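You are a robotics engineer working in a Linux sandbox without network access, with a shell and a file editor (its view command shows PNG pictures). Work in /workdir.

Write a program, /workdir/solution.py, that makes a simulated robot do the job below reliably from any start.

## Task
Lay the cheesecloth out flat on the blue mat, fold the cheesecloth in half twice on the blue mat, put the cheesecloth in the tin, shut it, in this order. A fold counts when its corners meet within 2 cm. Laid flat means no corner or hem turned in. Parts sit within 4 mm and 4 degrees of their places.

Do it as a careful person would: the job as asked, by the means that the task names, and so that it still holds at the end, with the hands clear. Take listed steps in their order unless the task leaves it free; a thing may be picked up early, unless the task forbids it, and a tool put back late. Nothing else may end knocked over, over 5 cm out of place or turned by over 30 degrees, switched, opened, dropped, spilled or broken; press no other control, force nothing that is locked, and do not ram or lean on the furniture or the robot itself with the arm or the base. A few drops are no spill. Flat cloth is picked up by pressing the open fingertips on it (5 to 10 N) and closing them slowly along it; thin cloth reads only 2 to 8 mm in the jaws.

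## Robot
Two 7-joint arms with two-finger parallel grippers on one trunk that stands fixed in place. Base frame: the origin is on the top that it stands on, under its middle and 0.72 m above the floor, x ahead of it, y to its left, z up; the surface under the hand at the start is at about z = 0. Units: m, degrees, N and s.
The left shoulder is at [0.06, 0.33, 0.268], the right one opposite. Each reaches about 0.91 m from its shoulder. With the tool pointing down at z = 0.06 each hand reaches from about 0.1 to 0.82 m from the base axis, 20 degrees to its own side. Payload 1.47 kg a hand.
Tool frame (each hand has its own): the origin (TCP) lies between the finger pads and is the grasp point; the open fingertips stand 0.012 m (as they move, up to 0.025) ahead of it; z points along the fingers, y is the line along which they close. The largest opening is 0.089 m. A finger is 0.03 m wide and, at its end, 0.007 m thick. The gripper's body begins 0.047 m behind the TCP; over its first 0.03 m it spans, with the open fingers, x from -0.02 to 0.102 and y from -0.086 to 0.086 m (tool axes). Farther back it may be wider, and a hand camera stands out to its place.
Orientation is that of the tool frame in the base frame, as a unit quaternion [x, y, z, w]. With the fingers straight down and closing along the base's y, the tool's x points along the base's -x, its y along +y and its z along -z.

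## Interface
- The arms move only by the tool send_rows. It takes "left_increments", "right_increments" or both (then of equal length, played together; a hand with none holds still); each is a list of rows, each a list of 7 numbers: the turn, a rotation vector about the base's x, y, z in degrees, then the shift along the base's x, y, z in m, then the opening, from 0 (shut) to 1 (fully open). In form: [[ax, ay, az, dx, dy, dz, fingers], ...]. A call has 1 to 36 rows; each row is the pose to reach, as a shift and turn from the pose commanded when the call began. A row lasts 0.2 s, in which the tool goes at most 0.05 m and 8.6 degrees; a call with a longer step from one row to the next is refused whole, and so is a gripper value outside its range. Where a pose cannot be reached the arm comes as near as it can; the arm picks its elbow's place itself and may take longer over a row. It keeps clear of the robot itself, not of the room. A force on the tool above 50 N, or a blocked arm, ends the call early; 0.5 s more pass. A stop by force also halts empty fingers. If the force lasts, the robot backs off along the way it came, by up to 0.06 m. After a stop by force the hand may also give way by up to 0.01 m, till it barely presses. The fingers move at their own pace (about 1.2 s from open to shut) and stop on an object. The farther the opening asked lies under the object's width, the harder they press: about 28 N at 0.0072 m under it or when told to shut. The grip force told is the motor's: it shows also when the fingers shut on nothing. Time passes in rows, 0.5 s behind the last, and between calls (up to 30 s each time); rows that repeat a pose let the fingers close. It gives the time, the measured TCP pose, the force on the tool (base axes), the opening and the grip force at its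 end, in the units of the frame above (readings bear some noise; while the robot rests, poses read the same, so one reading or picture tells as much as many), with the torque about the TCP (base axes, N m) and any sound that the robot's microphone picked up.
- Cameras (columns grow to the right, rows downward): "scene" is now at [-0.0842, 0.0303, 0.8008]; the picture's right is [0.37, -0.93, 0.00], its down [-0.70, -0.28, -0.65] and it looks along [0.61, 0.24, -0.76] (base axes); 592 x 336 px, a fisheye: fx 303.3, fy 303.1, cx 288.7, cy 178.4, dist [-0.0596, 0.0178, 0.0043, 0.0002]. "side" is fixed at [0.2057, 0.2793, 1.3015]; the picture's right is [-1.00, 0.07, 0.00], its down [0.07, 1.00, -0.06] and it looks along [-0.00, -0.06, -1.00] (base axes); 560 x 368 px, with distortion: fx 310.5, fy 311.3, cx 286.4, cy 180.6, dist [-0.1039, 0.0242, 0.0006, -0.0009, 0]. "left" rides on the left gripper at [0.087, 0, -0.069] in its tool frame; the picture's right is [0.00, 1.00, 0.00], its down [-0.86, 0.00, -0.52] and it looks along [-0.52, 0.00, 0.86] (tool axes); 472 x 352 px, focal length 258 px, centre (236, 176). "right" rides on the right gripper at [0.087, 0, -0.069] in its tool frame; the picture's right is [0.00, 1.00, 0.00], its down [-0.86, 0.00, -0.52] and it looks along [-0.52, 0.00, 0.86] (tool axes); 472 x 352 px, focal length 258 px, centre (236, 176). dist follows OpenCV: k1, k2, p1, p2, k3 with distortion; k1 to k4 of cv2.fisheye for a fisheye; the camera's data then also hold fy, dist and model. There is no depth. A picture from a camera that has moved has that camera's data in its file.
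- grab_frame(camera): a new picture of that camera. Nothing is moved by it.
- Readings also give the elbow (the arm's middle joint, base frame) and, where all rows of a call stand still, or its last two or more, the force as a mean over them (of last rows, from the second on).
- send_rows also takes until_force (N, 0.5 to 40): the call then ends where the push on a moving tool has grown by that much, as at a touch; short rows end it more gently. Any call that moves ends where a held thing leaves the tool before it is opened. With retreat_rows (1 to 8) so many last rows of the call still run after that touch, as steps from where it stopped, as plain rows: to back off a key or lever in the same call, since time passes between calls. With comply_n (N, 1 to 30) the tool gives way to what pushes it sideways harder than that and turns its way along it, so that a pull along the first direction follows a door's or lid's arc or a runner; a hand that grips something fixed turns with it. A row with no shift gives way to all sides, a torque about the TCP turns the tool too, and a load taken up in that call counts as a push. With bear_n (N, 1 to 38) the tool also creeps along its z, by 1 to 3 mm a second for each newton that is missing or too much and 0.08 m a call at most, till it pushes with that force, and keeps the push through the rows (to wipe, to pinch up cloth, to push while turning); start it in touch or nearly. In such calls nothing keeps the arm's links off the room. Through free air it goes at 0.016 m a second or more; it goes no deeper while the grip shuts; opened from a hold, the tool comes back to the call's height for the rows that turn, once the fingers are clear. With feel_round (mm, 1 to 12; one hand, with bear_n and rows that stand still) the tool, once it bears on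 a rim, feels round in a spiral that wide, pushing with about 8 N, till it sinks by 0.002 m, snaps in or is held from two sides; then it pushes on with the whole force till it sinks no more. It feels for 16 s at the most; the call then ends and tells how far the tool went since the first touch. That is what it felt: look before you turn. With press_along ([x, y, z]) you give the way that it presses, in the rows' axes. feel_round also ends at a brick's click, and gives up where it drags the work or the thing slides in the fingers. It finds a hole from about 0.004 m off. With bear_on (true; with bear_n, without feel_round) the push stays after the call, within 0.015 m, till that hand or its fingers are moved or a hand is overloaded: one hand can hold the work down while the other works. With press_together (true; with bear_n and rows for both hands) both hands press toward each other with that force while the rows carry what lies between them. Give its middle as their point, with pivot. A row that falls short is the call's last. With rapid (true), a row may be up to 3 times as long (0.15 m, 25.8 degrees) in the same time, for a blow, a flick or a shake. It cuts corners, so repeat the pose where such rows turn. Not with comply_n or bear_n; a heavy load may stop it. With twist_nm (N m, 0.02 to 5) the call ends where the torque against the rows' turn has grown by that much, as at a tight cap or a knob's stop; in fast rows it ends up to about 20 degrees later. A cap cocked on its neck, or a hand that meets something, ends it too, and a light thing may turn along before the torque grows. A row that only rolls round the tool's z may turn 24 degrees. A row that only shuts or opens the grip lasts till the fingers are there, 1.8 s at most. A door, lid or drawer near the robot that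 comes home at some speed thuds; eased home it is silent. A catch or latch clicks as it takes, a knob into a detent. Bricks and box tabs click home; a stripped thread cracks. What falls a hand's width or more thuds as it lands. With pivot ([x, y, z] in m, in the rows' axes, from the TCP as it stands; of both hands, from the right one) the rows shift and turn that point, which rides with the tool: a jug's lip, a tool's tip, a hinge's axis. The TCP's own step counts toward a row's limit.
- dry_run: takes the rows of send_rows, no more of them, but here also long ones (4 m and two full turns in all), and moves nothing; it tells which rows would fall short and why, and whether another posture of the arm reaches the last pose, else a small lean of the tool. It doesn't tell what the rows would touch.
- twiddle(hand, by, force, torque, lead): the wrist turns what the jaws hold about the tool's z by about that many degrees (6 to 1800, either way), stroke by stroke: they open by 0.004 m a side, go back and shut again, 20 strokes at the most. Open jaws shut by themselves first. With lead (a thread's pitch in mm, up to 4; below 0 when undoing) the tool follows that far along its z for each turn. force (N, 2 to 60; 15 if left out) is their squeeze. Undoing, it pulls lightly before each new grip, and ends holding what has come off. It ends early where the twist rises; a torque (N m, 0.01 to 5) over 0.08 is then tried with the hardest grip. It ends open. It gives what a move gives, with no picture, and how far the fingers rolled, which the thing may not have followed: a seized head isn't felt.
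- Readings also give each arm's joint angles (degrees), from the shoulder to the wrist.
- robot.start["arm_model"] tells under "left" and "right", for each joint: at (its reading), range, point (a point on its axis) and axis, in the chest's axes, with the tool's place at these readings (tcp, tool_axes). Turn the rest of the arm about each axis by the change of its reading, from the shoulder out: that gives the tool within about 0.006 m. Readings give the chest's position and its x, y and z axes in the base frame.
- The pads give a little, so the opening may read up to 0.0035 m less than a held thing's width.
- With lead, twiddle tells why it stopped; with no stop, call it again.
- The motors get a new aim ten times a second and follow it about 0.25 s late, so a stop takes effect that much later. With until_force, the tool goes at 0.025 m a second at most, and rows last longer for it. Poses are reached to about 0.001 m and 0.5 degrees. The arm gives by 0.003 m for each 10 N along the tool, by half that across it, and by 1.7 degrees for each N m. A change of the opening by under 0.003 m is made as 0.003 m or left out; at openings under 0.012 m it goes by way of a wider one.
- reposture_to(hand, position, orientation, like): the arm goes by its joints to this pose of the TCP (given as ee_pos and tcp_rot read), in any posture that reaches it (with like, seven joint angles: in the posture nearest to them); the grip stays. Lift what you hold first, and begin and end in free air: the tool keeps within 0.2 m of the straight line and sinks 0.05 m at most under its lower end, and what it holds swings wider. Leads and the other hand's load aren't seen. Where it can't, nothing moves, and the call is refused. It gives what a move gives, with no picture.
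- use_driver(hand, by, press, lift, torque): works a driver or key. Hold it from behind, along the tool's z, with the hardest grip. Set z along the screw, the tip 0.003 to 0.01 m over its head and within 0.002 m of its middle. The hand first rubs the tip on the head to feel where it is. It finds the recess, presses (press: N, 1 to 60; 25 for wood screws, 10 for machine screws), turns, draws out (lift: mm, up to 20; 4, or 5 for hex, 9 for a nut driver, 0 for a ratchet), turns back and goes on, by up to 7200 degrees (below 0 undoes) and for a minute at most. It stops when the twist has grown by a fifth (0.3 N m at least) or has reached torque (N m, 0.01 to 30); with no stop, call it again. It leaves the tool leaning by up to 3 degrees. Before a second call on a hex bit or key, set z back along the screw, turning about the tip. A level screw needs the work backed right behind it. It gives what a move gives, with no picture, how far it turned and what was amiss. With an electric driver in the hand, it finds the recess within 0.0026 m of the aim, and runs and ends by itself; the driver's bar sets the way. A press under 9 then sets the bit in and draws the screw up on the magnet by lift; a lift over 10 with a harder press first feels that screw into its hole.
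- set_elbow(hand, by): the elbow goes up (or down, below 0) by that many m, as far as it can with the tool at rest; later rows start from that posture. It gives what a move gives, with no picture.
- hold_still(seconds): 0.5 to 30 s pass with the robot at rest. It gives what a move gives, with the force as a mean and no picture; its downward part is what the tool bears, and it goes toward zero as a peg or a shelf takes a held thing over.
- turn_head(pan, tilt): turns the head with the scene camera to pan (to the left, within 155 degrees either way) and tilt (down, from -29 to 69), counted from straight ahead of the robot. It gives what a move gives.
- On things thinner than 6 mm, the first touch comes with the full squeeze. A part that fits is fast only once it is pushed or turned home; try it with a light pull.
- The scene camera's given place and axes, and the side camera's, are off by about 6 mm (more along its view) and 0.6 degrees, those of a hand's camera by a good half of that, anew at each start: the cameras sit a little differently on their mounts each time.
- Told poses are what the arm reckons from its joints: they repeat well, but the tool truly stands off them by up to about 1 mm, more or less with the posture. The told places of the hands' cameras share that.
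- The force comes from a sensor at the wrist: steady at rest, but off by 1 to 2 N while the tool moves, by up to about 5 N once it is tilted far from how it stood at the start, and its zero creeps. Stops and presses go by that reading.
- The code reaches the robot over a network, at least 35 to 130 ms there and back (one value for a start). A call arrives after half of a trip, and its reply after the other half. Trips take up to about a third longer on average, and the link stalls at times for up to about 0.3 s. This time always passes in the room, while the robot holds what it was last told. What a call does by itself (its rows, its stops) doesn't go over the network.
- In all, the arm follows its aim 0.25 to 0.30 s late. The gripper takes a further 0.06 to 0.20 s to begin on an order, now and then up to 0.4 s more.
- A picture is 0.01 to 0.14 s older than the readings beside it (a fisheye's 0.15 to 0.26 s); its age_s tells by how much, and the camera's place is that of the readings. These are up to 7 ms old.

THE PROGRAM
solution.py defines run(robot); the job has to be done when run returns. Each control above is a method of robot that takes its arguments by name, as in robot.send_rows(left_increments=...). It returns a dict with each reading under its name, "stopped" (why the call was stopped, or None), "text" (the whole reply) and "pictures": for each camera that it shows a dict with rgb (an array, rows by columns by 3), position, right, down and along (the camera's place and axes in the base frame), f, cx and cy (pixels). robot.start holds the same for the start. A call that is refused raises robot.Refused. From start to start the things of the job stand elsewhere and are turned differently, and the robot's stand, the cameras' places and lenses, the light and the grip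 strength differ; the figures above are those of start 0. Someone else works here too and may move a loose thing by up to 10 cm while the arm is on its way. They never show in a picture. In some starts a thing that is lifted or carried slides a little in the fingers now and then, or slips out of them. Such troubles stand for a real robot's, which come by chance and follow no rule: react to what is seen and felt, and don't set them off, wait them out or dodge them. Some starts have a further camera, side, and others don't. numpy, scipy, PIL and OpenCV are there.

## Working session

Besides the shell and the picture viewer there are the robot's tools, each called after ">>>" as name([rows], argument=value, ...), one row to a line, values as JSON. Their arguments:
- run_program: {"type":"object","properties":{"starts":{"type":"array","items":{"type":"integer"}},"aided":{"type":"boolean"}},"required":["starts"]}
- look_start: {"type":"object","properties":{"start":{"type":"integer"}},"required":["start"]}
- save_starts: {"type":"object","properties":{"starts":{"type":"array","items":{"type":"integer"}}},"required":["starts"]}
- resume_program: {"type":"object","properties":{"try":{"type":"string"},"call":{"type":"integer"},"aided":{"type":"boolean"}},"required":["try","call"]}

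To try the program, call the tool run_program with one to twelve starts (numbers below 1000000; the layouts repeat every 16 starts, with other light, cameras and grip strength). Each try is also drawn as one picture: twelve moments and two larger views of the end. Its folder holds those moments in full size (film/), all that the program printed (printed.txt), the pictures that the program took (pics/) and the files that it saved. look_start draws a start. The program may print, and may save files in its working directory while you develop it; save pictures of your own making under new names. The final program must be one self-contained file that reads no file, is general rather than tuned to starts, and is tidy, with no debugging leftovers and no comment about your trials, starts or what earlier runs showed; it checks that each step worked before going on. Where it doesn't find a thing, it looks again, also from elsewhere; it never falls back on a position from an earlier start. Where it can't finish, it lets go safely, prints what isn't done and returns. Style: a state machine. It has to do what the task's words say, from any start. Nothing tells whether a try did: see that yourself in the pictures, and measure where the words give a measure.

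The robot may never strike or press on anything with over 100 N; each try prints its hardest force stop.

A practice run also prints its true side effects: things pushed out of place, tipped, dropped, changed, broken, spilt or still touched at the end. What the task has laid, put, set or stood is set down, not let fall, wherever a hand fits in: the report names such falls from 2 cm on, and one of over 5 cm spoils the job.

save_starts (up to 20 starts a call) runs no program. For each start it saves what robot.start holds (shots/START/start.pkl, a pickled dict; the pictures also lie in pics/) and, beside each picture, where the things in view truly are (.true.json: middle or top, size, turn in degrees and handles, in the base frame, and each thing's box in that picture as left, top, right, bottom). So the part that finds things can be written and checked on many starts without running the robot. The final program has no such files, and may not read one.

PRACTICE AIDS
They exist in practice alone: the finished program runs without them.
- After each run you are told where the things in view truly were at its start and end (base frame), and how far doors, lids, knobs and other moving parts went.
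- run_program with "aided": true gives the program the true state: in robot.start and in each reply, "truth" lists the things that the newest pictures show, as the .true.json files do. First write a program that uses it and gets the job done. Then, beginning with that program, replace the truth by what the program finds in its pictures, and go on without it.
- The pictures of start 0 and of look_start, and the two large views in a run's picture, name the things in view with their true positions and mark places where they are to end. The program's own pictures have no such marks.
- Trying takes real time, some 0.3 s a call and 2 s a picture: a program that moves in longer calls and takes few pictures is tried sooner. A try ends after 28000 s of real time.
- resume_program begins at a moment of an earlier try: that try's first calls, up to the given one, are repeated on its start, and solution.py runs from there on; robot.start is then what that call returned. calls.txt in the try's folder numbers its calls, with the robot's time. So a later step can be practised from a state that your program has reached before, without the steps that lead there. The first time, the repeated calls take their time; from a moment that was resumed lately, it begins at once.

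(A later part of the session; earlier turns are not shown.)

```bash
cd /workdir; for n in 193 188; do echo "== $n"; grep -vE "^     (calib|room|C\()" runs/042_start$n/log.txt | cut -c1-220 | sed -n '1,75p' | grep -vE "own None"; done; cat dev/mock.py | head -120
```

```text
== 193
RES 0.005 -12 0.056
0.0 == survey (stage 0; call 0)
32.3 == assess (stage 0; call 18)
37.9 pic 9 assess own [[0.127, -0.19, 0.001], [0.116, -0.099, 0.001], [0.158, -0.024, 0.002], [0.363, -0.167, 0.001]] open 0.37 top 0.059
     B([ 0.2249 -0.1061] yaw 6.3 0.2577 x 0.1989 top 0.0000) fill 0.634 sight 1.00 sides [0.195 0.122 0.223 0.128]
37.9 == take_heap (stage 0; call 21)
     pinch {'right': 0.0029}
54.4 == draw_out (stage 0; call 26)
62.6 == take_trailing_corner (stage 0; call 28)
66.5 pic 10 take_trailing_corner own [[0.329, -0.024, 0.004], [0.207, 0.105, 0.01], [0.436, 0.019, 0.004], [0.312, -0.243, 0.011]] open 0.48 top 0.039
     B([ 0.2688 -0.0711] yaw 69.6 0.2871 x 0.2645 top 0.0000) fill 0.484 sight 0.75 sides [0.245 0.249 0.134 0.285]
     pinch {'left': 0.004}
     span 0.336
87.0 == draw_out (stage 0; call 40)
94.6 == take_trailing_corner (stage 0; call 42)
97.7 pic 11 take_trailing_corner own [[0.296, -0.047, 0.001], [0.33, 0.14, 0.004], [0.306, -0.079, 0.001], [0.312, -0.242, 0.012]] open 0.5 top 0.038
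     B([ 0.3373 -0.0548] yaw 99.0 0.3859 x 0.1731 top 0.0000) fill 0.568 sight 0.74 sides [0.077 0.336 0.018 0.379]
     pinch {'left': 0.0029}
     span 0.360
114.3 == halve (stage 0; call 50)
124.2 == take_side_corner (stage 0; call 54)
126.3 pic 12 take_side_corner own [[0.233, -0.035, 0.017], [0.39, 0.202, 0.004], [0.314, 0.011, 0.001], [0.42, -0.189, 0.001]] open 0.59 top 0.024
     B([ 0.3793 -0.037 ] yaw 139.7 0.2807 x 0.1902 top 0.0000) fill 0.713 sight 0.57 sides [0.155 0.189 0.242 0.204]
     pinch {'left': 0.0025}
134.4 == lay (stage 0; call 60)
     span 0.197
151.3 == assess (stage 1; call 67)
158.6 note ['right hand out of reach, approached as far as the arm can: row 10 (row 10: the arm would meet the other arm; short by 0.011 m and 2.0 degrees)']
160.3 pic 13 assess own [[0.116, 0.443, 0.011], [0.404, 0.457, 0.001], [0.418, 0.164, 0.01], [0.126, 0.156, 0.004]] open 0.97 top 0.013
     B([0.2685 0.3052] yaw 92.0 0.3019 x 0.3004 top 0.0000) fill 0.955 sight 0.91 sides [0.293 0.29  0.291 0.289]
PRINT assess: the right camera cannot be brought over [0.27 0.31]
160.3 == recover (stage 1; call 72)
160.3 == assess (stage 1; call 72)
161.4 note ['right hand out of reach, approached as far as the arm can: row 1 (row 1: the arm would meet the other arm; short by 0.011 m and 1.0 degrees)']
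161.4 pic 14 assess own [[0.116, 0.443, 0.011], [0.404, 0.457, 0.001], [0.418, 0.164, 0.01], [0.126, 0.156, 0.004]] open 0.97 top 0.013
     B([0.2685 0.3052] yaw 92.0 0.3019 x 0.3004 top 0.0000) fill 0.955 sight 0.91 sides [0.293 0.29  0.292 0.289]
PRINT assess: the right camera cannot be brought over [0.27 0.31]
161.4 == recover (stage 1; call 74)
161.4 == assess (stage 1; call 74)
162.6 note ['right hand out of reach, approached as far as the arm can: row 1 (row 1: the arm would meet the other arm; short by 0.011 m and 1.0 degrees)']
162.6 pic 15 assess own [[0.116, 0.443, 0.011], [0.404, 0.457, 0.001], [0.418, 0.164, 0.01], [0.126, 0.156, 0.004]] open 0.97 top 0.013
     B([0.2685 0.3052] yaw 92.0 0.3019 x 0.3004 top 0.0000) fill 0.955 sight 0.91 sides [0.293 0.29  0.291 0.289]
PRINT assess: the right camera cannot be brought over [0.27 0.31]
162.6 == recover (stage 1; call 76)
162.6 == assess (stage 1; call 76)
163.7 note ['right hand out of reach, approached as far as the arm can: row 1 (row 1: the arm would meet the other arm; short by 0.011 m and 1.0 degrees)']
163.7 pic 16 assess own [[0.116, 0.443, 0.011], [0.404, 0.457, 0.001], [0.418, 0.164, 0.01], [0.126, 0.156, 0.004]] open 0.97 top 0.013
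     B([0.2685 0.3052] yaw 92.0 0.3019 x 0.3003 top 0.0000) fill 0.955 sight 0.91 sides [0.293 0.29  0.291 0.29 ]
PRINT assess: the right camera cannot be brought over [0.27 0.31]
163.7 == recover (stage 1; call 78)
163.7 == assess (stage 1; call 78)
164.8 note ['right hand out of reach, approached as far as the arm can: row 1 (row 1: the arm would meet the other arm; short by 0.011 m and 1.0 degrees)']
164.8 pic 17 assess own [[0.116, 0.443, 0.011], [0.404, 0.457, 0.001], [0.418, 0.164, 0.01], [0.126, 0.156, 0.004]] open 0.97 top 0.013
     B([0.2685 0.3052] yaw 92.0 0.3018 x 0.3004 top 0.0000) fill 0.955 sight 0.91 sides [0.288 0.291 0.292 0.293]
PRINT assess: the right camera cannot be brought over [0.27 0.31]
164.8 == recover (stage 1; call 80)
164.8 == assess (stage 1; call 80)
165.9 note ['right hand out of reach, approached as far as the arm can: row 1 (row 1: the arm would meet the other arm; short by 0.011 m and 1.0 degrees)']
165.9 pic 18 assess own [[0.116, 0.443, 0.011], [0.404, 0.457, 0.001], [0.418, 0.164, 0.01], [0.126, 0.156, 0.004]] open 0.97 top 0.013
     B([0.2685 0.3052] yaw 92.0 0.3019 x 0.3004 top 0.0000) fill 0.955 sight 0.91 sides [0.293 0.291 0.292 0.289]
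PRINT assess: the right camera cannot be brought over [0.27 0.31]
165.9 == recover (stage 1; call 82)
165.9 == assess (stage 1; call 82)
167.0 note ['right hand out of reach, approached as far as the arm can: row 1 (row 1: the arm would meet the other arm; short by 0.011 m and 1.0 degrees)']
167.0 pic 19 assess own [[0.116, 0.443, 0.011], [0.404, 0.457, 0.001], [0.418, 0.164, 0.01], [0.126, 0.156, 0.004]] open 0.97 top 0.013
     B([0.2685 0.3053] yaw 92.0 0.3019 x 0.3004 top 0.0000) fill 0.955 sight 0.91 sides [0.293 0.29  0.292 0.289]
PRINT assess: the right camera cannot be brought over [0.27 0.31]
167.0 == recover (stage 1; call 84)
167.0 == assess (stage 1; call 84)
168.1 note ['right hand out of reach, approached as far as the arm can: row 1 (row 1: the arm would meet the other arm; short by 0.011 m and 1.0 degrees)']
168.1 pic 20 assess own [[0.116, 0.443, 0.011], [0.404, 0.457, 0.001], [0.418, 0.164, 0.01], [0.126, 0.156, 0.004]] open 0.97 top 0.013
     B([0.2685 0.3052] yaw 92.0 0.3019 x 0.3004 top 0.0000) fill 0.955 sight 0.91 sides [0.293 0.29  0.292 0.289]
PRINT assess: the right camera cannot be brought over [0.27 0.31]
168.1 == recover (stage 1; call 86)
168.1 == assess (stage 1; call 86)
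== 188
RES 0.0 -12 0.052
0.0 == survey (stage 0; call 0)
30.9 == assess (stage 0; call 18)
36.4 pic 9 assess own [[0.076, -0.124, 0.002], [0.077, -0.037, 0.001], [0.181, 0.001, 0.001], [0.295, -0.201, 0.002]] open 0.35 top 0.058
     B([ 0.1743 -0.1141] yaw 101.1 0.2197 x 0.2082 top 0.0000) fill 0.675 sight 1.00 sides [0.108 0.114 0.222 0.228]
36.4 == take_heap (stage 0; call 21)
     pinch {'right': 0.0029}
51.8 == draw_out (stage 0; call 26)
59.8 == take_trailing_corner (stage 0; call 28)
63.6 pic 10 take_trailing_corner own [[0.342, -0.076, 0.001], [0.244, 0.049, 0.008], [0.387, -0.05, 0.004], [0.311, -0.242, 0.01]] open 0.36 top 0.045
     B([ 0.3062 -0.0235] yaw 104.0 0.2554 x 0.1421 top 0.0000) fill 0.723 sight 0.84 sides [0.093 0.249 0.09  0.2  ]
     pinch {'left': 0.0021}
     span 0.330
82.5 == draw_out (stage 0; call 40)
89.9 == take_trailing_corner (stage 0; call 42)
93.0 pic 11 take_trailing_corner own [[0.328, -0.056, 0.001], [0.205, 0.07, 0.004], [0.433, -0.015, 0.001], [0.312, -0.242, 0.011]] open 0.4 top 0.038
     B([ 0.2861 -0.0441] yaw 155.9 0.2397 x 0.2097 top 0.0000) fill 0.607 sight 0.85 sides [0.217 0.168 0.14  0.158]
     pinch {'left': 0.0036}
     span 0.358
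113.0 == halve (stage 0; call 51)
122.2 == take_side_corner (stage 0; call 55)
127.1 pic 12 take_side_corner own [[0.233, -0.023, 0.006], [0.404, 0.197, 0.004], [0.288, 0.015, 0.001], [0.411, -0.182, 0.001]] open 0.54 top 0.027
     B([0.3804 0.0382] yaw 51.3 0.2906 x 0.1654 top 0.0000) fill 0.778 sight 0.58 sides [0.048 0.277 0.143 0.303]
     pinch {'left': 0.0029}
146.2 == lay (stage 0; call 63)
     span 0.214
164.3 == assess (stage 1; call 70)
171.9 pic 13 assess own [[0.12, 0.422, 0.008], [0.412, 0.447, 0.004], [0.42, 0.152, 0.004], [0.126, 0.146, 0.004]] open 0.97 top 0.018
     B([0.2721 0.2967] yaw 91.6 0.3045 x 0.3002 top 0.0000) fill 0.945 sight 0.95 sides [0.296 0.276 0.292 0.299]
173.0 pic 14 assess own [[0.12, 0.422, 0.008], [0.412, 0.447, 0.004], [0.42, 0.152, 0.004], [0.126, 0.146, 0.004]] open 0.97 top 0.018
     B([0.2724 0.2971] yaw 91.4 0.3044 x 0.2998 top 0.0000) fill 0.946 sight 0.95 sides [0.295 0.276 0.291 0.299]
     crease 0.000 blunt 0.023
173.0 == mend (stage 1; call 77)
180.2 note ["left hand out of reach, approached as far as the arm can: row 1 (row 1: the arm would meet the robot's body; short by 0.018 m and 7.0 degrees)"]
PRINT mend: the left hand fell short of [0.14 0.35 0.08]
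180.2 == recover (stage 1; call 80)
186.9 == assess (stage 1; call 83)
193.7 pic 15 assess own [[0.12, 0.422, 0.008], [0.412, 0.447, 0.004], [0.42, 0.152, 0.004], [0.126, 0.146, 0.004]] open 0.97 top 0.018
     B([0.2712 0.2974] yaw 91.2 0.3024 x 0.2999 top 0.0000) fill 0.930 sight 0.87 sides [0.261 0.281 0.291 0.297]
195.0 note ['right hand out of reach, approached as far as the arm can: row 2 (row 2: the arm would meet the other arm; short by 0.007 m and 1.0 degrees)']
PRINT assess: the right hand fell short of [0.17 0.29 0.35]
195.0 == recover (stage 1; call 88)
195.0 == assess (stage 1; call 88)
196.2 pic 16 assess own [[0.12, 0.422, 0.008], [0.412, 0.447, 0.004], [0.42, 0.152, 0.004], [0.126, 0.146, 0.004]] open 0.97 top 0.018
     B([0.271 0.298] yaw 91.5 0.3027 x 0.3007 top 0.0000) fill 0.927 sight 0.87 sides [0.258 0.282 0.291 0.299]
197.3 note ['right hand out of reach, approached as far as the arm can: row 2 (row 2: the arm would meet the other arm; short by 0.007 m and 1.0 degrees)']
PRINT assess: the right hand fell short of [0.17 0.29 0.35]
197.3 == recover (stage 1; call 91)
197.3 == assess (stage 1; call 91)
199.1 pic 17 assess own [[0.12, 0.422, 0.008], [0.412, 0.447, 0.004], [0.42, 0.152, 0.004], [0.126, 0.146, 0.004]] open 0.97 top 0.018
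     B([0.2712 0.2976] yaw 91.4 0.3017 x 0.3006 top 0.0000) fill 0.932 sight 0.88 sides [0.262 0.28  0.292 0.298]
201.1 note ['right hand out of reach, approached as far as the arm can: row 2 (row 2: the arm would meet the other arm; short by 0.009 m and 1.0 degrees)']
PRINT assess: the right hand fell short of [0.17 0.29 0.35]
201.1 == recover (stage 1; call 94)
201.1 == assess (stage 1; call 94)
202.0 pic 18 assess own [[0.12, 0.422, 0.008], [0.412, 0.447, 0.004], [0.42, 0.152, 0.004], [0.126, 0.146, 0.004]] open 0.97 top 0.018
     B([0.272  0.2974] yaw 91.0 0.3032 x 0.2987 top 0.0000) fill 0.930 sight 0.87 sides [0.258 0.281 0.291 0.298]
203.2 note ['right hand out of reach, approached as far as the arm can: row 2 (row 2: the arm would meet the other arm; short by 0.007 m and 1.0 degrees)']
PRINT assess: the right hand fell short of [0.17 0.29 0.35]
203.2 == recover (stage 1; call 97)
203.2 == assess (stage 1; call 97)
204.2 pic 19 assess own [[0.12, 0.422, 0.008], [0.412, 0.447, 0.004], [0.42, 0.152, 0.004], [0.126, 0.146, 0.004]] open 0.97 top 0.018
     B([0.2722 0.2974] yaw 91.0 0.3032 x 0.2992 top 0.0000) fill 0.934 sight 0.88 sides [0.262 0.28  0.292 0.298]
205.3 note ['right hand out of reach, approached as far as the arm can: row 2 (row 2: the arm would meet the other arm; short by 0.007 m and 1.0 degrees)']
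PRINT assess: the right hand fell short of [0.17 0.29 0.35]
205.3 == recover (stage 1; call 100)
205.3 == assess (stage 1; call 100)
207.1 pic 20 assess own [[0.12, 0.422, 0.008], [0.412, 0.447, 0.004], [0.42, 0.152, 0.004], [0.126, 0.146, 0.004]] open 0.97 top 0.018
     B([0.271  0.2981] yaw 91.4 0.3026 x 0.3003 top 0.0000) fill 0.931 sight 0.88 sides [0.259 0.281 0.292 0.298]
208.2 note ['right hand out of reach, approached as far as the arm can: row 2 (row 2: the arm would meet the other arm; short by 0.007 m and 1.0 degrees)']
PRINT assess: the right hand fell short of [0.17 0.29 0.35]
208.2 == recover (stage 1; call 103)
208.2 == assess (stage 1; call 103)
210.0 pic 21 assess own [[0.12, 0.422, 0.008], [0.412, 0.447, 0.004], [0.42, 0.152, 0.004], [0.126, 0.146, 0.004]] open 0.97 top 0.018
     B([0.271  0.2981] yaw 91.4 0.3027 x 0.3006 top 0.0000) fill 0.929 sight 0.87 sides [0.262 0.28  0.291 0.298]
"""kinematic stand-in for the robot: draws rough pictures, checks that the program runs"""
import sys,pickle,os,numpy as np,glob,json,types,cv2
from scipy.spatial.transform import Rotation
src=open('/workdir/solution.py').read()
n=int(sys.argv[1]); os.makedirs(f'/tmp/mock/000_start{n}',exist_ok=True); os.chdir(f'/tmp/mock/000_start{n}')
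for f in glob.glob('*'): os.remove(f)
mod=types.ModuleType('sol'); sys.modules['sol']=mod; G=mod.__dict__; exec(src,G)
T={}
for f in glob.glob(f'/workdir/shots/{n%16}/pics/*.true.json'):
    for t in json.load(open(f))['things']: T.setdefault(t['name'],{}).update(t)
U=G['unit']; m=np.array(T['blue mat']['top'][:2]); far=m[0]+0.19
tin=m+[0.077,0.34]
LID={'c':np.array(T['tin lid']['centre'][:2]) if 'tin lid' in T else np.array([0.05,0.62]),'yaw':T.get('tin lid',{}).get('yaw',30),'top':0.018}
class R:
    class Refused(Exception): pass
    def __init__(s):
        s.start=pickle.load(open(f'/workdir/shots/{n%16}/start.pkl','rb')); s.start['truth']=[{'name':'cheesecloth','own_corners':[[*(tin+0.07),0.01]]*4,'centre':[0,0,0]}]
        s.now=dict(s.start); s.m={h:G['ArmModel'](h,s.start['arm_model'][h],np.array(s.start['chest position'])) for h in G['HANDS']}
    def rep(s,dt,stopped=None): s.now['time']+=dt; return {**s.now,'text':'','stopped':stopped,'pictures':{}}
    def set(s,h,p,r,like=None):
        P=types.SimpleNamespace(pos=p,rot=r); s.now[h+'_joint angles']=s.m[h].solve(like or s.now[h+'_joint angles'],P,8)[0].tolist()
        s.now[h+'_ee_pos']=p.tolist(); s.now[h+'_tcp_rot']=r.as_quat().tolist()
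    def send_rows(s,**a):
        st=G['STATE'][0]; stopped=None
        for h in G['HANDS']:
            rows=a.get(h+'_increments')
            if not rows: continue
            if 'until_force' in a: rows=rows[:max(1,len(rows)*(1 if st=='lay' else 2)//3)]; stopped='touch'
            assert len(rows)<=36; p0=np.array(s.now[h+'_ee_pos']); r0=Rotation.from_quat(s.now[h+'_tcp_rot']); last=(p0,r0)
            for row in rows:
                p,r=p0+row[3:6],Rotation.from_rotvec(row[:3],degrees=True)*r0
                assert np.linalg.norm(p-last[0])<=0.05 and np.degrees((r*last[1].inv()).magnitude())<=8.6 and 0<=row[6]<=1,row
                s.set(h,p,r); last=(p,r); s.now[h+'_finger_gap']=max(0.011 if st in('take_lid','shut') else 0.003,row[6]*0.0887)
            k=len(rows)
        return s.rep(k*0.2+0.6,stopped)
    def hold_still(s,seconds): return s.rep(seconds)
    def reposture_to(s,hand,position,orientation,like): s.set(hand,np.array(position),Rotation.from_quat(orientation),like); return s.rep(3)
    def grab_frame(s,camera):
        r=s.rep(0.1); job=G['JOB'][0]; st=G['STATE'][0]
        rot=Rotation.from_quat(s.now[camera+'_tcp_rot']); cam=dict(position=np.array(s.now[camera+'_ee_pos'])+rot.apply([0.087,0,-0.069]),right=rot.apply([0,1,0]),down=rot.apply([-0.856,0,-0.517]),along=rot.apply([-0.517,0,0.856]),f=258.4,cx=236,cy=176)
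        v,u=np.mgrid[:352*2,:472*2]; px=np.c_[u.ravel(),v.ravel()]/2-0.25; img=np.zeros((len(px),3),np.uint8); img[:]=(120,120,125)
        def poly(p,c,z=0.003):
            q=G['on_level'](cam,px,z); p=np.array(p); s_=np.array([G['cross'](b-a,q-a) for a,b in zip(p,np.roll(p,-1,0))])
            img[((s_>0).all(0)|(s_<0).all(0))]=c
        sq=np.array([[1,1],[-1,1],[-1,-1],[1,-1]]); rs=lambda c,y,a,b: c+(sq*[a,b])@np.array([U(y),U(y+90)])
        poly(rs([far+.03-1,0],0,1,2),(170,140,95),0); poly(m+sq*[0.19,0.2],(55,85,150))
        x=np.clip(far-0.12,0.32,0.38); A=np.array(T['cheesecloth']['own_corners'][3][:2]); d=G['heading'](A-T['cheesecloth']['centre'][:2])
        c=np.array([max(far-0.022-0.149,0.16+0.125),m[1]-0.025])
        shape={'take_trailing_corner':np.array([[x,-0.27],[x+0.09,0.0],[x,0.09],[x-0.09,0]]),
          'take_side_corner':np.array([[far,-0.21],[far,0.18],[far-0.21,-0.02]])}.get(st)
        if shape is None: shape=[np.array([A,A+0.11*U(d+135),A+0.2*U(d+160),A+0.22*U(d+180),A+0.2*U(d+200),A+0.11*U(d+225)]),c+sq*0.149,[min(far,.47)-.088,c[1]]+sq*[0.077,0.149],[min(far,.47)-.095,m[1]-0.08]+sq*0.076,0][min(job.stage,3)]
        intin=st in('check_stowed','take_lid','shut','check_shut')
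        if not intin and not (st in('fold_twice','stow') and s.now['left_finger_gap']<0.01 and (st=='stow' or job.stage==2)): poly(shape,(190,180,140),0.004)
        poly(tin+sq*0.107,(175,178,185),0.05)
        if intin: poly(tin+sq*0.076,(190,180,140),0.014)
        L=LID if st!='check_shut' else {'c':tin,'yaw':90,'top':0.053}
        poly(rs(L['c'],L['yaw'],.112,.112),(175,178,185),L['top']); poly(rs(L['c'],L['yaw'],.04,.007),(30,70,160),L['top']+0.02)
        cam['rgb']=cv2.resize(img.reshape(704,944,3),(472,352),interpolation=cv2.INTER_AREA); r['pictures']={camera:cam}
        return r
G['run'](R())
```

```bash
cd /workdir; cat dev/t27.py; cat dev/load.py; python dev/t27.py '03[2-7]_*' '042_*' 2>&1 | tail -70
```

```text
from load import *
def sharp(c,tip):
    i=np.linalg.norm(c.edge-tip,axis=1).argmin(); n=len(c.edge)
    lines=[fit_line(c.edge[(i+s*np.arange(30,75))%n]) for s in (1,-1)]
    p=meet(*lines); return np.linalg.norm(c.edge-p,axis=1).min(), math.degrees(math.atan2(cross(lines[0][1],lines[1][1]),lines[0][1]@lines[1][1]))
for d in sorted(sum((glob.glob(f'/workdir/runs/{g}') for g in sys.argv[1:]),[])):
    prev=None; last=None
    for f in sorted(glob.glob(d+'/p*_assess_*.pkl')):
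        s,h,cam,now=load(f); c=s.cloth(h,cam); T=tr(now,'cheesecloth')
        if c is None or T is None: continue
        b=c.box(); o=T['lies_open']; oc=np.array(T['own_corners'])
        if o>0.9:
            if prev and prev[1]!=str(oc): print(prev[0])
            y=wrap(b.yaw,90); tips=np.array([c.tip_toward(unit(y+t)) for t in (135,-135,-45,45)])
            z=(tips-tips.mean(0))@[1,1j]; I=0.297/2**.5*np.exp(1j*np.radians([135,-135,-45,45])); r=(z*I.conj()).sum(); res=z-I*r/abs(r)
            sh=[sharp(c,t) for t in tips]
            prev=(f"{f[14:31]} {o:.2f} area {c.area/0.297**2:.3f} res {(abs(res)*1e3).round().astype(int)} sh {[round(x[0]*1e3) for x in sh]} ang {[round(x[1]) for x in sh]} z {(oc[:,2].max()*1e3):.0f} b{length(c.bluntest()[1])*1e3:.0f}",str(oc))
        elif prev:
            extra=''
            if 0.46<o<0.58 and b.length<0.33 and b.width<0.19:
                L=oc[oc[:,1].argsort()]; pr=[(p[p[:,2].argmax()]-p[p[:,2].argmin()]) for p in (L[2:],L[:2])]
                extra=f" -> {b.length*1e3:.0f}x{b.width*1e3:.0f} {[(x*1e3).round().astype(int).tolist() for x in pr]}"
            print(prev[0]+extra); prev=None
    if prev: print(prev[0])
import sys,types,pickle,glob,re,numpy as np
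np.set_printoptions(precision=4, suppress=True, linewidth=200)
mod=types.ModuleType('sol'); sys.modules['sol']=mod; G=mod.__dict__
exec(''.join(open(f'/workdir/src/{n}.py').read() for n in ('a_geo','b_body','c_see','d_job')),G)
from sol import *
def load(f):
    cam,now,ex=pickle.load(open(f,'rb')); h=f[:-4].split('_')[-1]
    s=Scene(None); s.mount[h],s.wood[h],s.edge_x,(s.mat_low,s.mat_high)=ex['mount'],ex['wood'],ex['edge_x'],ex['mat']
    return s,h,remounted(cam,ex['mount']),now
def tr(now,name,key=None):
    for t in now.get('truth') or []:
        if t['name']==name and (key is None or key in t): return t
def spread(now):
    c=np.array(tr(now,'cheesecloth')['own_corners']); D=c[:,None]-c
    return np.sort(np.linalg.norm(D[...,:2],axis=2)[np.triu_indices(4,1)])
034_start150/p013 1.00 area 0.978 res [6 4 5 2] sh [6, 2, 1, 0] ang [86, 88, 90, 92] z 6 b7 -> 306x159 [[8, -1, 1], [6, 0, 1]]
034_start151/p013 1.00 area 0.991 res [5 3 5 2] sh [9, 6, 3, 3] ang [82, 82, 88, 91] z 6 b7 -> 302x155 [[1, -1, 3], [0, 2, 3]]
034_start152/p012 0.99 area 0.988 res [6 3 5 3] sh [5, 4, 1, 5] ang [87, 85, 91, 89] z 9 b8
034_start152/p018 0.98 area 0.976 res [8 9 4 4] sh [5, 3, 5, 2] ang [88, 91, 87, 93] z 7 b9 -> 305x159 [[0, 0, 0], [7, 1, 4]]
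034_start153/p012 1.00 area 0.987 res [5 4 4 3] sh [7, 4, 0, 9] ang [84, 84, 92, 85] z 9 b7 -> 306x159 [[7, -3, 1], [5, 0, 4]]
034_start154/p012 0.98 area 0.999 res [2 5 6 1] sh [6, 5, 2, 3] ang [83, 87, 92, 90] z 12 b9 -> 308x159 [[0, 0, 0], [7, 4, 9]]
034_start155/p015 0.99 area 0.983 res [6 7 2 7] sh [6, 3, 3, 5] ang [83, 90, 90, 95] z 6 b12 -> 302x157 [[2, -4, 1], [5, 1, 4]]
034_start156/p022 0.98 area 0.982 res [15 20  1  8] sh [6, 19, 4, 0] ang [84, 96, 87, 99] z 7 b24
034_start157/p012 1.00 area 0.986 res [5 7 3 5] sh [7, 3, 0, 7] ang [83, 89, 92, 88] z 6 b7 -> 304x153 [[3, -2, 1], [7, 2, 2]]
034_start158/p012 1.00 area 0.994 res [4 3 4 3] sh [5, 6, 1, 5] ang [87, 83, 91, 89] z 5 b6 -> 303x155 [[3, -3, 1], [5, 1, 4]]
034_start159/p014 0.96 area 0.963 res [10 19  5  7] sh [5, 2, 2, 2] ang [84, 122, 89, 90] z 8 b24 -> 306x157 [[2, -1, 5], [8, -3, 7]]
034_start162/p014 1.00 area 0.987 res [5 5 6 3] sh [7, 5, 3, 1] ang [81, 86, 93, 93] z 7 b7 -> 303x156 [[5, -4, 3], [0, 1, 4]]
034_start163/p012 0.99 area 0.987 res [4 7 3 4] sh [5, 2, 2, 3] ang [84, 92, 89, 93] z 7 b8 -> 307x157 [[8, -3, 1], [9, -2, 2]]
035_start164/p012 0.99 area 0.985 res [6 4 5 2] sh [5, 4, 0, 4] ang [86, 85, 93, 89] z 5 b6 -> 303x158 [[6, -3, 1], [3, -1, 2]]
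035_start165/p013 0.99 area 0.993 res [5 3 4 2] sh [6, 1, 3, 3] ang [85, 88, 89, 92] z 6 b7 -> 304x158 [[5, -1, 1], [6, 0, 2]]
035_start166/p021 0.99 area 0.997 res [6 3 6 5] sh [7, 6, 4, 2] ang [85, 84, 93, 98] z 4 b10 -> 304x158 [[-1, 0, 2], [0, 0, 0]]
035_start167/p013 0.99 area 0.983 res [6 3 5 5] sh [5, 4, 1, 8] ang [86, 84, 91, 86] z 5 b7 -> 303x158 [[2, -5, 1], [2, 2, 2]]
035_start168/p012 1.00 area 0.990 res [5 4 3 2] sh [5, 1, 2, 3] ang [88, 89, 89, 91] z 13 b6 -> 307x158 [[7, 1, 2], [5, 1, 11]]
035_start169/p013 1.00 area 0.991 res [4 4 3 3] sh [4, 2, 2, 3] ang [85, 90, 90, 91] z 5 b5 -> 306x156 [[7, 1, 4], [6, -1, 1]]
035_start170/p012 1.00 area 0.992 res [5 4 3 3] sh [5, 4, 1, 3] ang [85, 85, 92, 92] z 9 b6 -> 305x158 [[3, -1, 4], [0, 0, 0]]
035_start173/p012 0.99 area 0.991 res [4 4 3 4] sh [7, 2, 1, 10] ang [85, 86, 93, 87] z 7 b8 -> 307x155 [[12, -5, 1], [8, -1, 3]]
035_start174/p012 1.00 area 0.988 res [3 4 4 4] sh [4, 5, 0, 3] ang [86, 84, 93, 91] z 7 b6 -> 306x160 [[0, 0, 0], [8, 1, 1]]
037_start176/p012 1.00 area 0.984 res [4 4 5 3] sh [5, 5, 2, 5] ang [85, 84, 90, 89] z 8 b7 -> 307x160 [[-7, -15, 2], [0, 0, 0]]
037_start178/p017 0.97 area 0.974 res [12  2 13  3] sh [4, 2, 12, 3] ang [90, 85, 92, 89] z 17 b18 -> 306x158 [[11, 0, 10], [-11, 19, 14]]
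037_start179/p013 0.98 area 0.971 res [10 10  5  5] sh [1, 3, 3, 9] ang [90, 86, 90, 89] z 12 b14 -> 304x157 [[3, -8, 9], [4, 2, 8]]
037_start179/p034 0.96 area 0.970 res [14 18  7  8] sh [6, 11, 4, 10] ang [91, 92, 90, 89] z 12 b21
037_start180/p013 0.99 area 0.979 res [9 4 7 1] sh [6, 3, 5, 2] ang [86, 86, 90, 93] z 6 b10 -> 307x158 [[6, -1, 4], [0, 0, 0]]
037_start181/p016 0.92 area 0.914 res [ 8  3 22 13] sh [7, 10, 1, 2] ang [83, 68, 93, 89] z 9 b30
037_start181/p021 0.91 area 0.910 res [ 6  5 21 17] sh [6, 7, 1, 5] ang [82, 73, 91, 92] z 24 b24
037_start181/p027 0.95 area 0.951 res [15 15 15  6] sh [6, 18, 11, 4] ang [86, 82, 93, 88] z 17 b20
037_start183/p013 1.00 area 0.992 res [4 3 4 1] sh [6, 5, 2, 3] ang [86, 83, 91, 89] z 5 b7 -> 307x159 [[12, -3, 1], [6, -1, 2]]
037_start184/p012 0.99 area 0.980 res [7 5 6 3] sh [6, 2, 2, 2] ang [87, 88, 92, 92] z 7 b10 -> 304x157 [[0, 0, 0], [4, -1, 2]]
037_start184/p030 0.98 area 0.979 res [5 6 6 5] sh [5, 8, 5, 3] ang [86, 83, 89, 90] z 12 b8 -> 303x157 [[5, -7, 9], [0, 0, 0]]
037_start185/p013 0.99 area 0.976 res [7 6 4 2] sh [5, 2, 2, 1] ang [85, 92, 90, 92] z 8 b7 -> 306x157 [[6, 1, 7], [5, 1, 6]]
037_start189/p012 0.99 area 0.985 res [8 5 4 1] sh [2, 5, 1, 4] ang [91, 82, 91, 90] z 9 b10 -> 305x155 [[7, 1, 1], [4, 4, 7]]
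037_start190/p012 1.00 area 0.985 res [5 4 5 3] sh [6, 4, 2, 3] ang [87, 84, 90, 92] z 6 b6 -> 302x158 [[2, -2, 2], [6, 1, 4]]
042_start159/p017 0.97 area 0.981 res [ 8 10  2  5] sh [5, 7, 2, 5] ang [88, 85, 89, 90] z 10 b13 -> 308x159 [[0, 0, 0], [7, -3, 8]]
042_start178/p012 0.99 area 0.992 res [3 5 3 3] sh [8, 4, 1, 1] ang [83, 86, 92, 93] z 11 b9 -> 310x159 [[14, -8, 4], [6, -1, 7]]
042_start181/p014 0.98 area 0.985 res [4 4 4 2] sh [6, 2, 3, 1] ang [83, 87, 90, 92] z 9 b5 -> 305x159 [[9, -3, 10], [0, 0, 0]]
042_start181/p024 0.99 area 0.989 res [5 2 6 2] sh [6, 3, 5, 1] ang [83, 85, 90, 92] z 16 b10 -> 304x158 [[4, -8, 16], [2, 3, 1]]
042_start188/p027 0.97 area 0.958 res [29  4 11 14] sh [0, 5, 3, 0] ang [158, 85, 89, 92] z 8 b41
042_start192/p012 0.99 area 0.988 res [4 5 4 4] sh [6, 1, 3, 5] ang [84, 94, 89, 89] z 8 b6 -> 304x157 [[4, -4, 1], [0, 0, 0]]
042_start192/p023 0.94 area 0.947 res [18 15  8  1] sh [5, 1, 3, 1] ang [87, 85, 94, 89] z 13 b19
042_start192/p024 0.94 area 0.957 res [18 11  8  3] sh [2, 9, 3, 1] ang [95, 80, 93, 91] z 13 b27
042_start192/p025 0.98 area 0.989 res [5 2 6 1] sh [1, 7, 3, 1] ang [89, 85, 93, 91] z 13 b9 -> 308x158 [[6, 2, 11], [0, 0, 0]]
042_start193/p026 0.97 area 0.982 res [2 7 2 7] sh [11, 2, 1, 10] ang [77, 87, 91, 88] z 11 b12
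042_start195/p019 0.96 area 0.975 res [11 10  8  1] sh [5, 5, 1, 3] ang [91, 93, 92, 89] z 7 b12 -> 306x159 [[13, -2, 2], [0, 0, 0]]
042_start196/p013 0.99 area 0.978 res [7 8 4 5] sh [5, 1, 2, 4] ang [87, 93, 90, 90] z 10 b8 -> 303x159 [[3, -3, 1], [2, 1, 7]]
042_start196/p022 0.96 area 0.954 res [14 14 12  3] sh [2, 5, 11, 2] ang [90, 86, 92, 91] z 19 b15 -> 313x166 [[0, 0, 0], [20, 20, 16]]
042_start198/p013 0.99 area 0.980 res [10  7  5  0] sh [1, 1, 2, 3] ang [92, 89, 90, 91] z 9 b14 -> 306x158 [[6, -2, 2], [7, 2, 2]]
042_start201/p012 0.99 area 0.988 res [6 5 4 1] sh [6, 1, 1, 0] ang [88, 88, 89, 92] z 9 b8 -> 301x159 [[5, -4, 7], [6, 0, 4]]
042_start201/p028 0.98 area 0.986 res [10  2  7  4] sh [8, 6, 6, 4] ang [88, 85, 89, 88] z 16 b15 -> 306x158 [[0, 0, 0], [3, 7, 8]]
042_start205/p012 0.99 area 0.988 res [8 6 4 1] sh [6, 6, 2, 4] ang [88, 83, 90, 90] z 6 b12 -> 309x156 [[0, 0, 0], [7, -1, 2]]
042_start205/p025 0.96 area 0.972 res [24  4 12  8] sh [12, 3, 5, 5] ang [108, 84, 93, 84] z 12 b32
042_start205/p027 0.94 area 0.959 res [23  7 11  6] sh [9, 3, 5, 5] ang [90, 86, 93, 84] z 12 b30
042_start206/p012 1.00 area 0.992 res [4 5 3 4] sh [4, 3, 1, 4] ang [88, 89, 90, 92] z 8 b6 -> 304x154 [[3, -1, 1], [8, 2, 7]]
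042_start206/p034 0.98 area 0.988 res [3 5 6 4] sh [5, 1, 4, 7] ang [85, 88, 92, 89] z 19 b8 -> 306x154 [[7, -3, 2], [0, 0, 0]]
```

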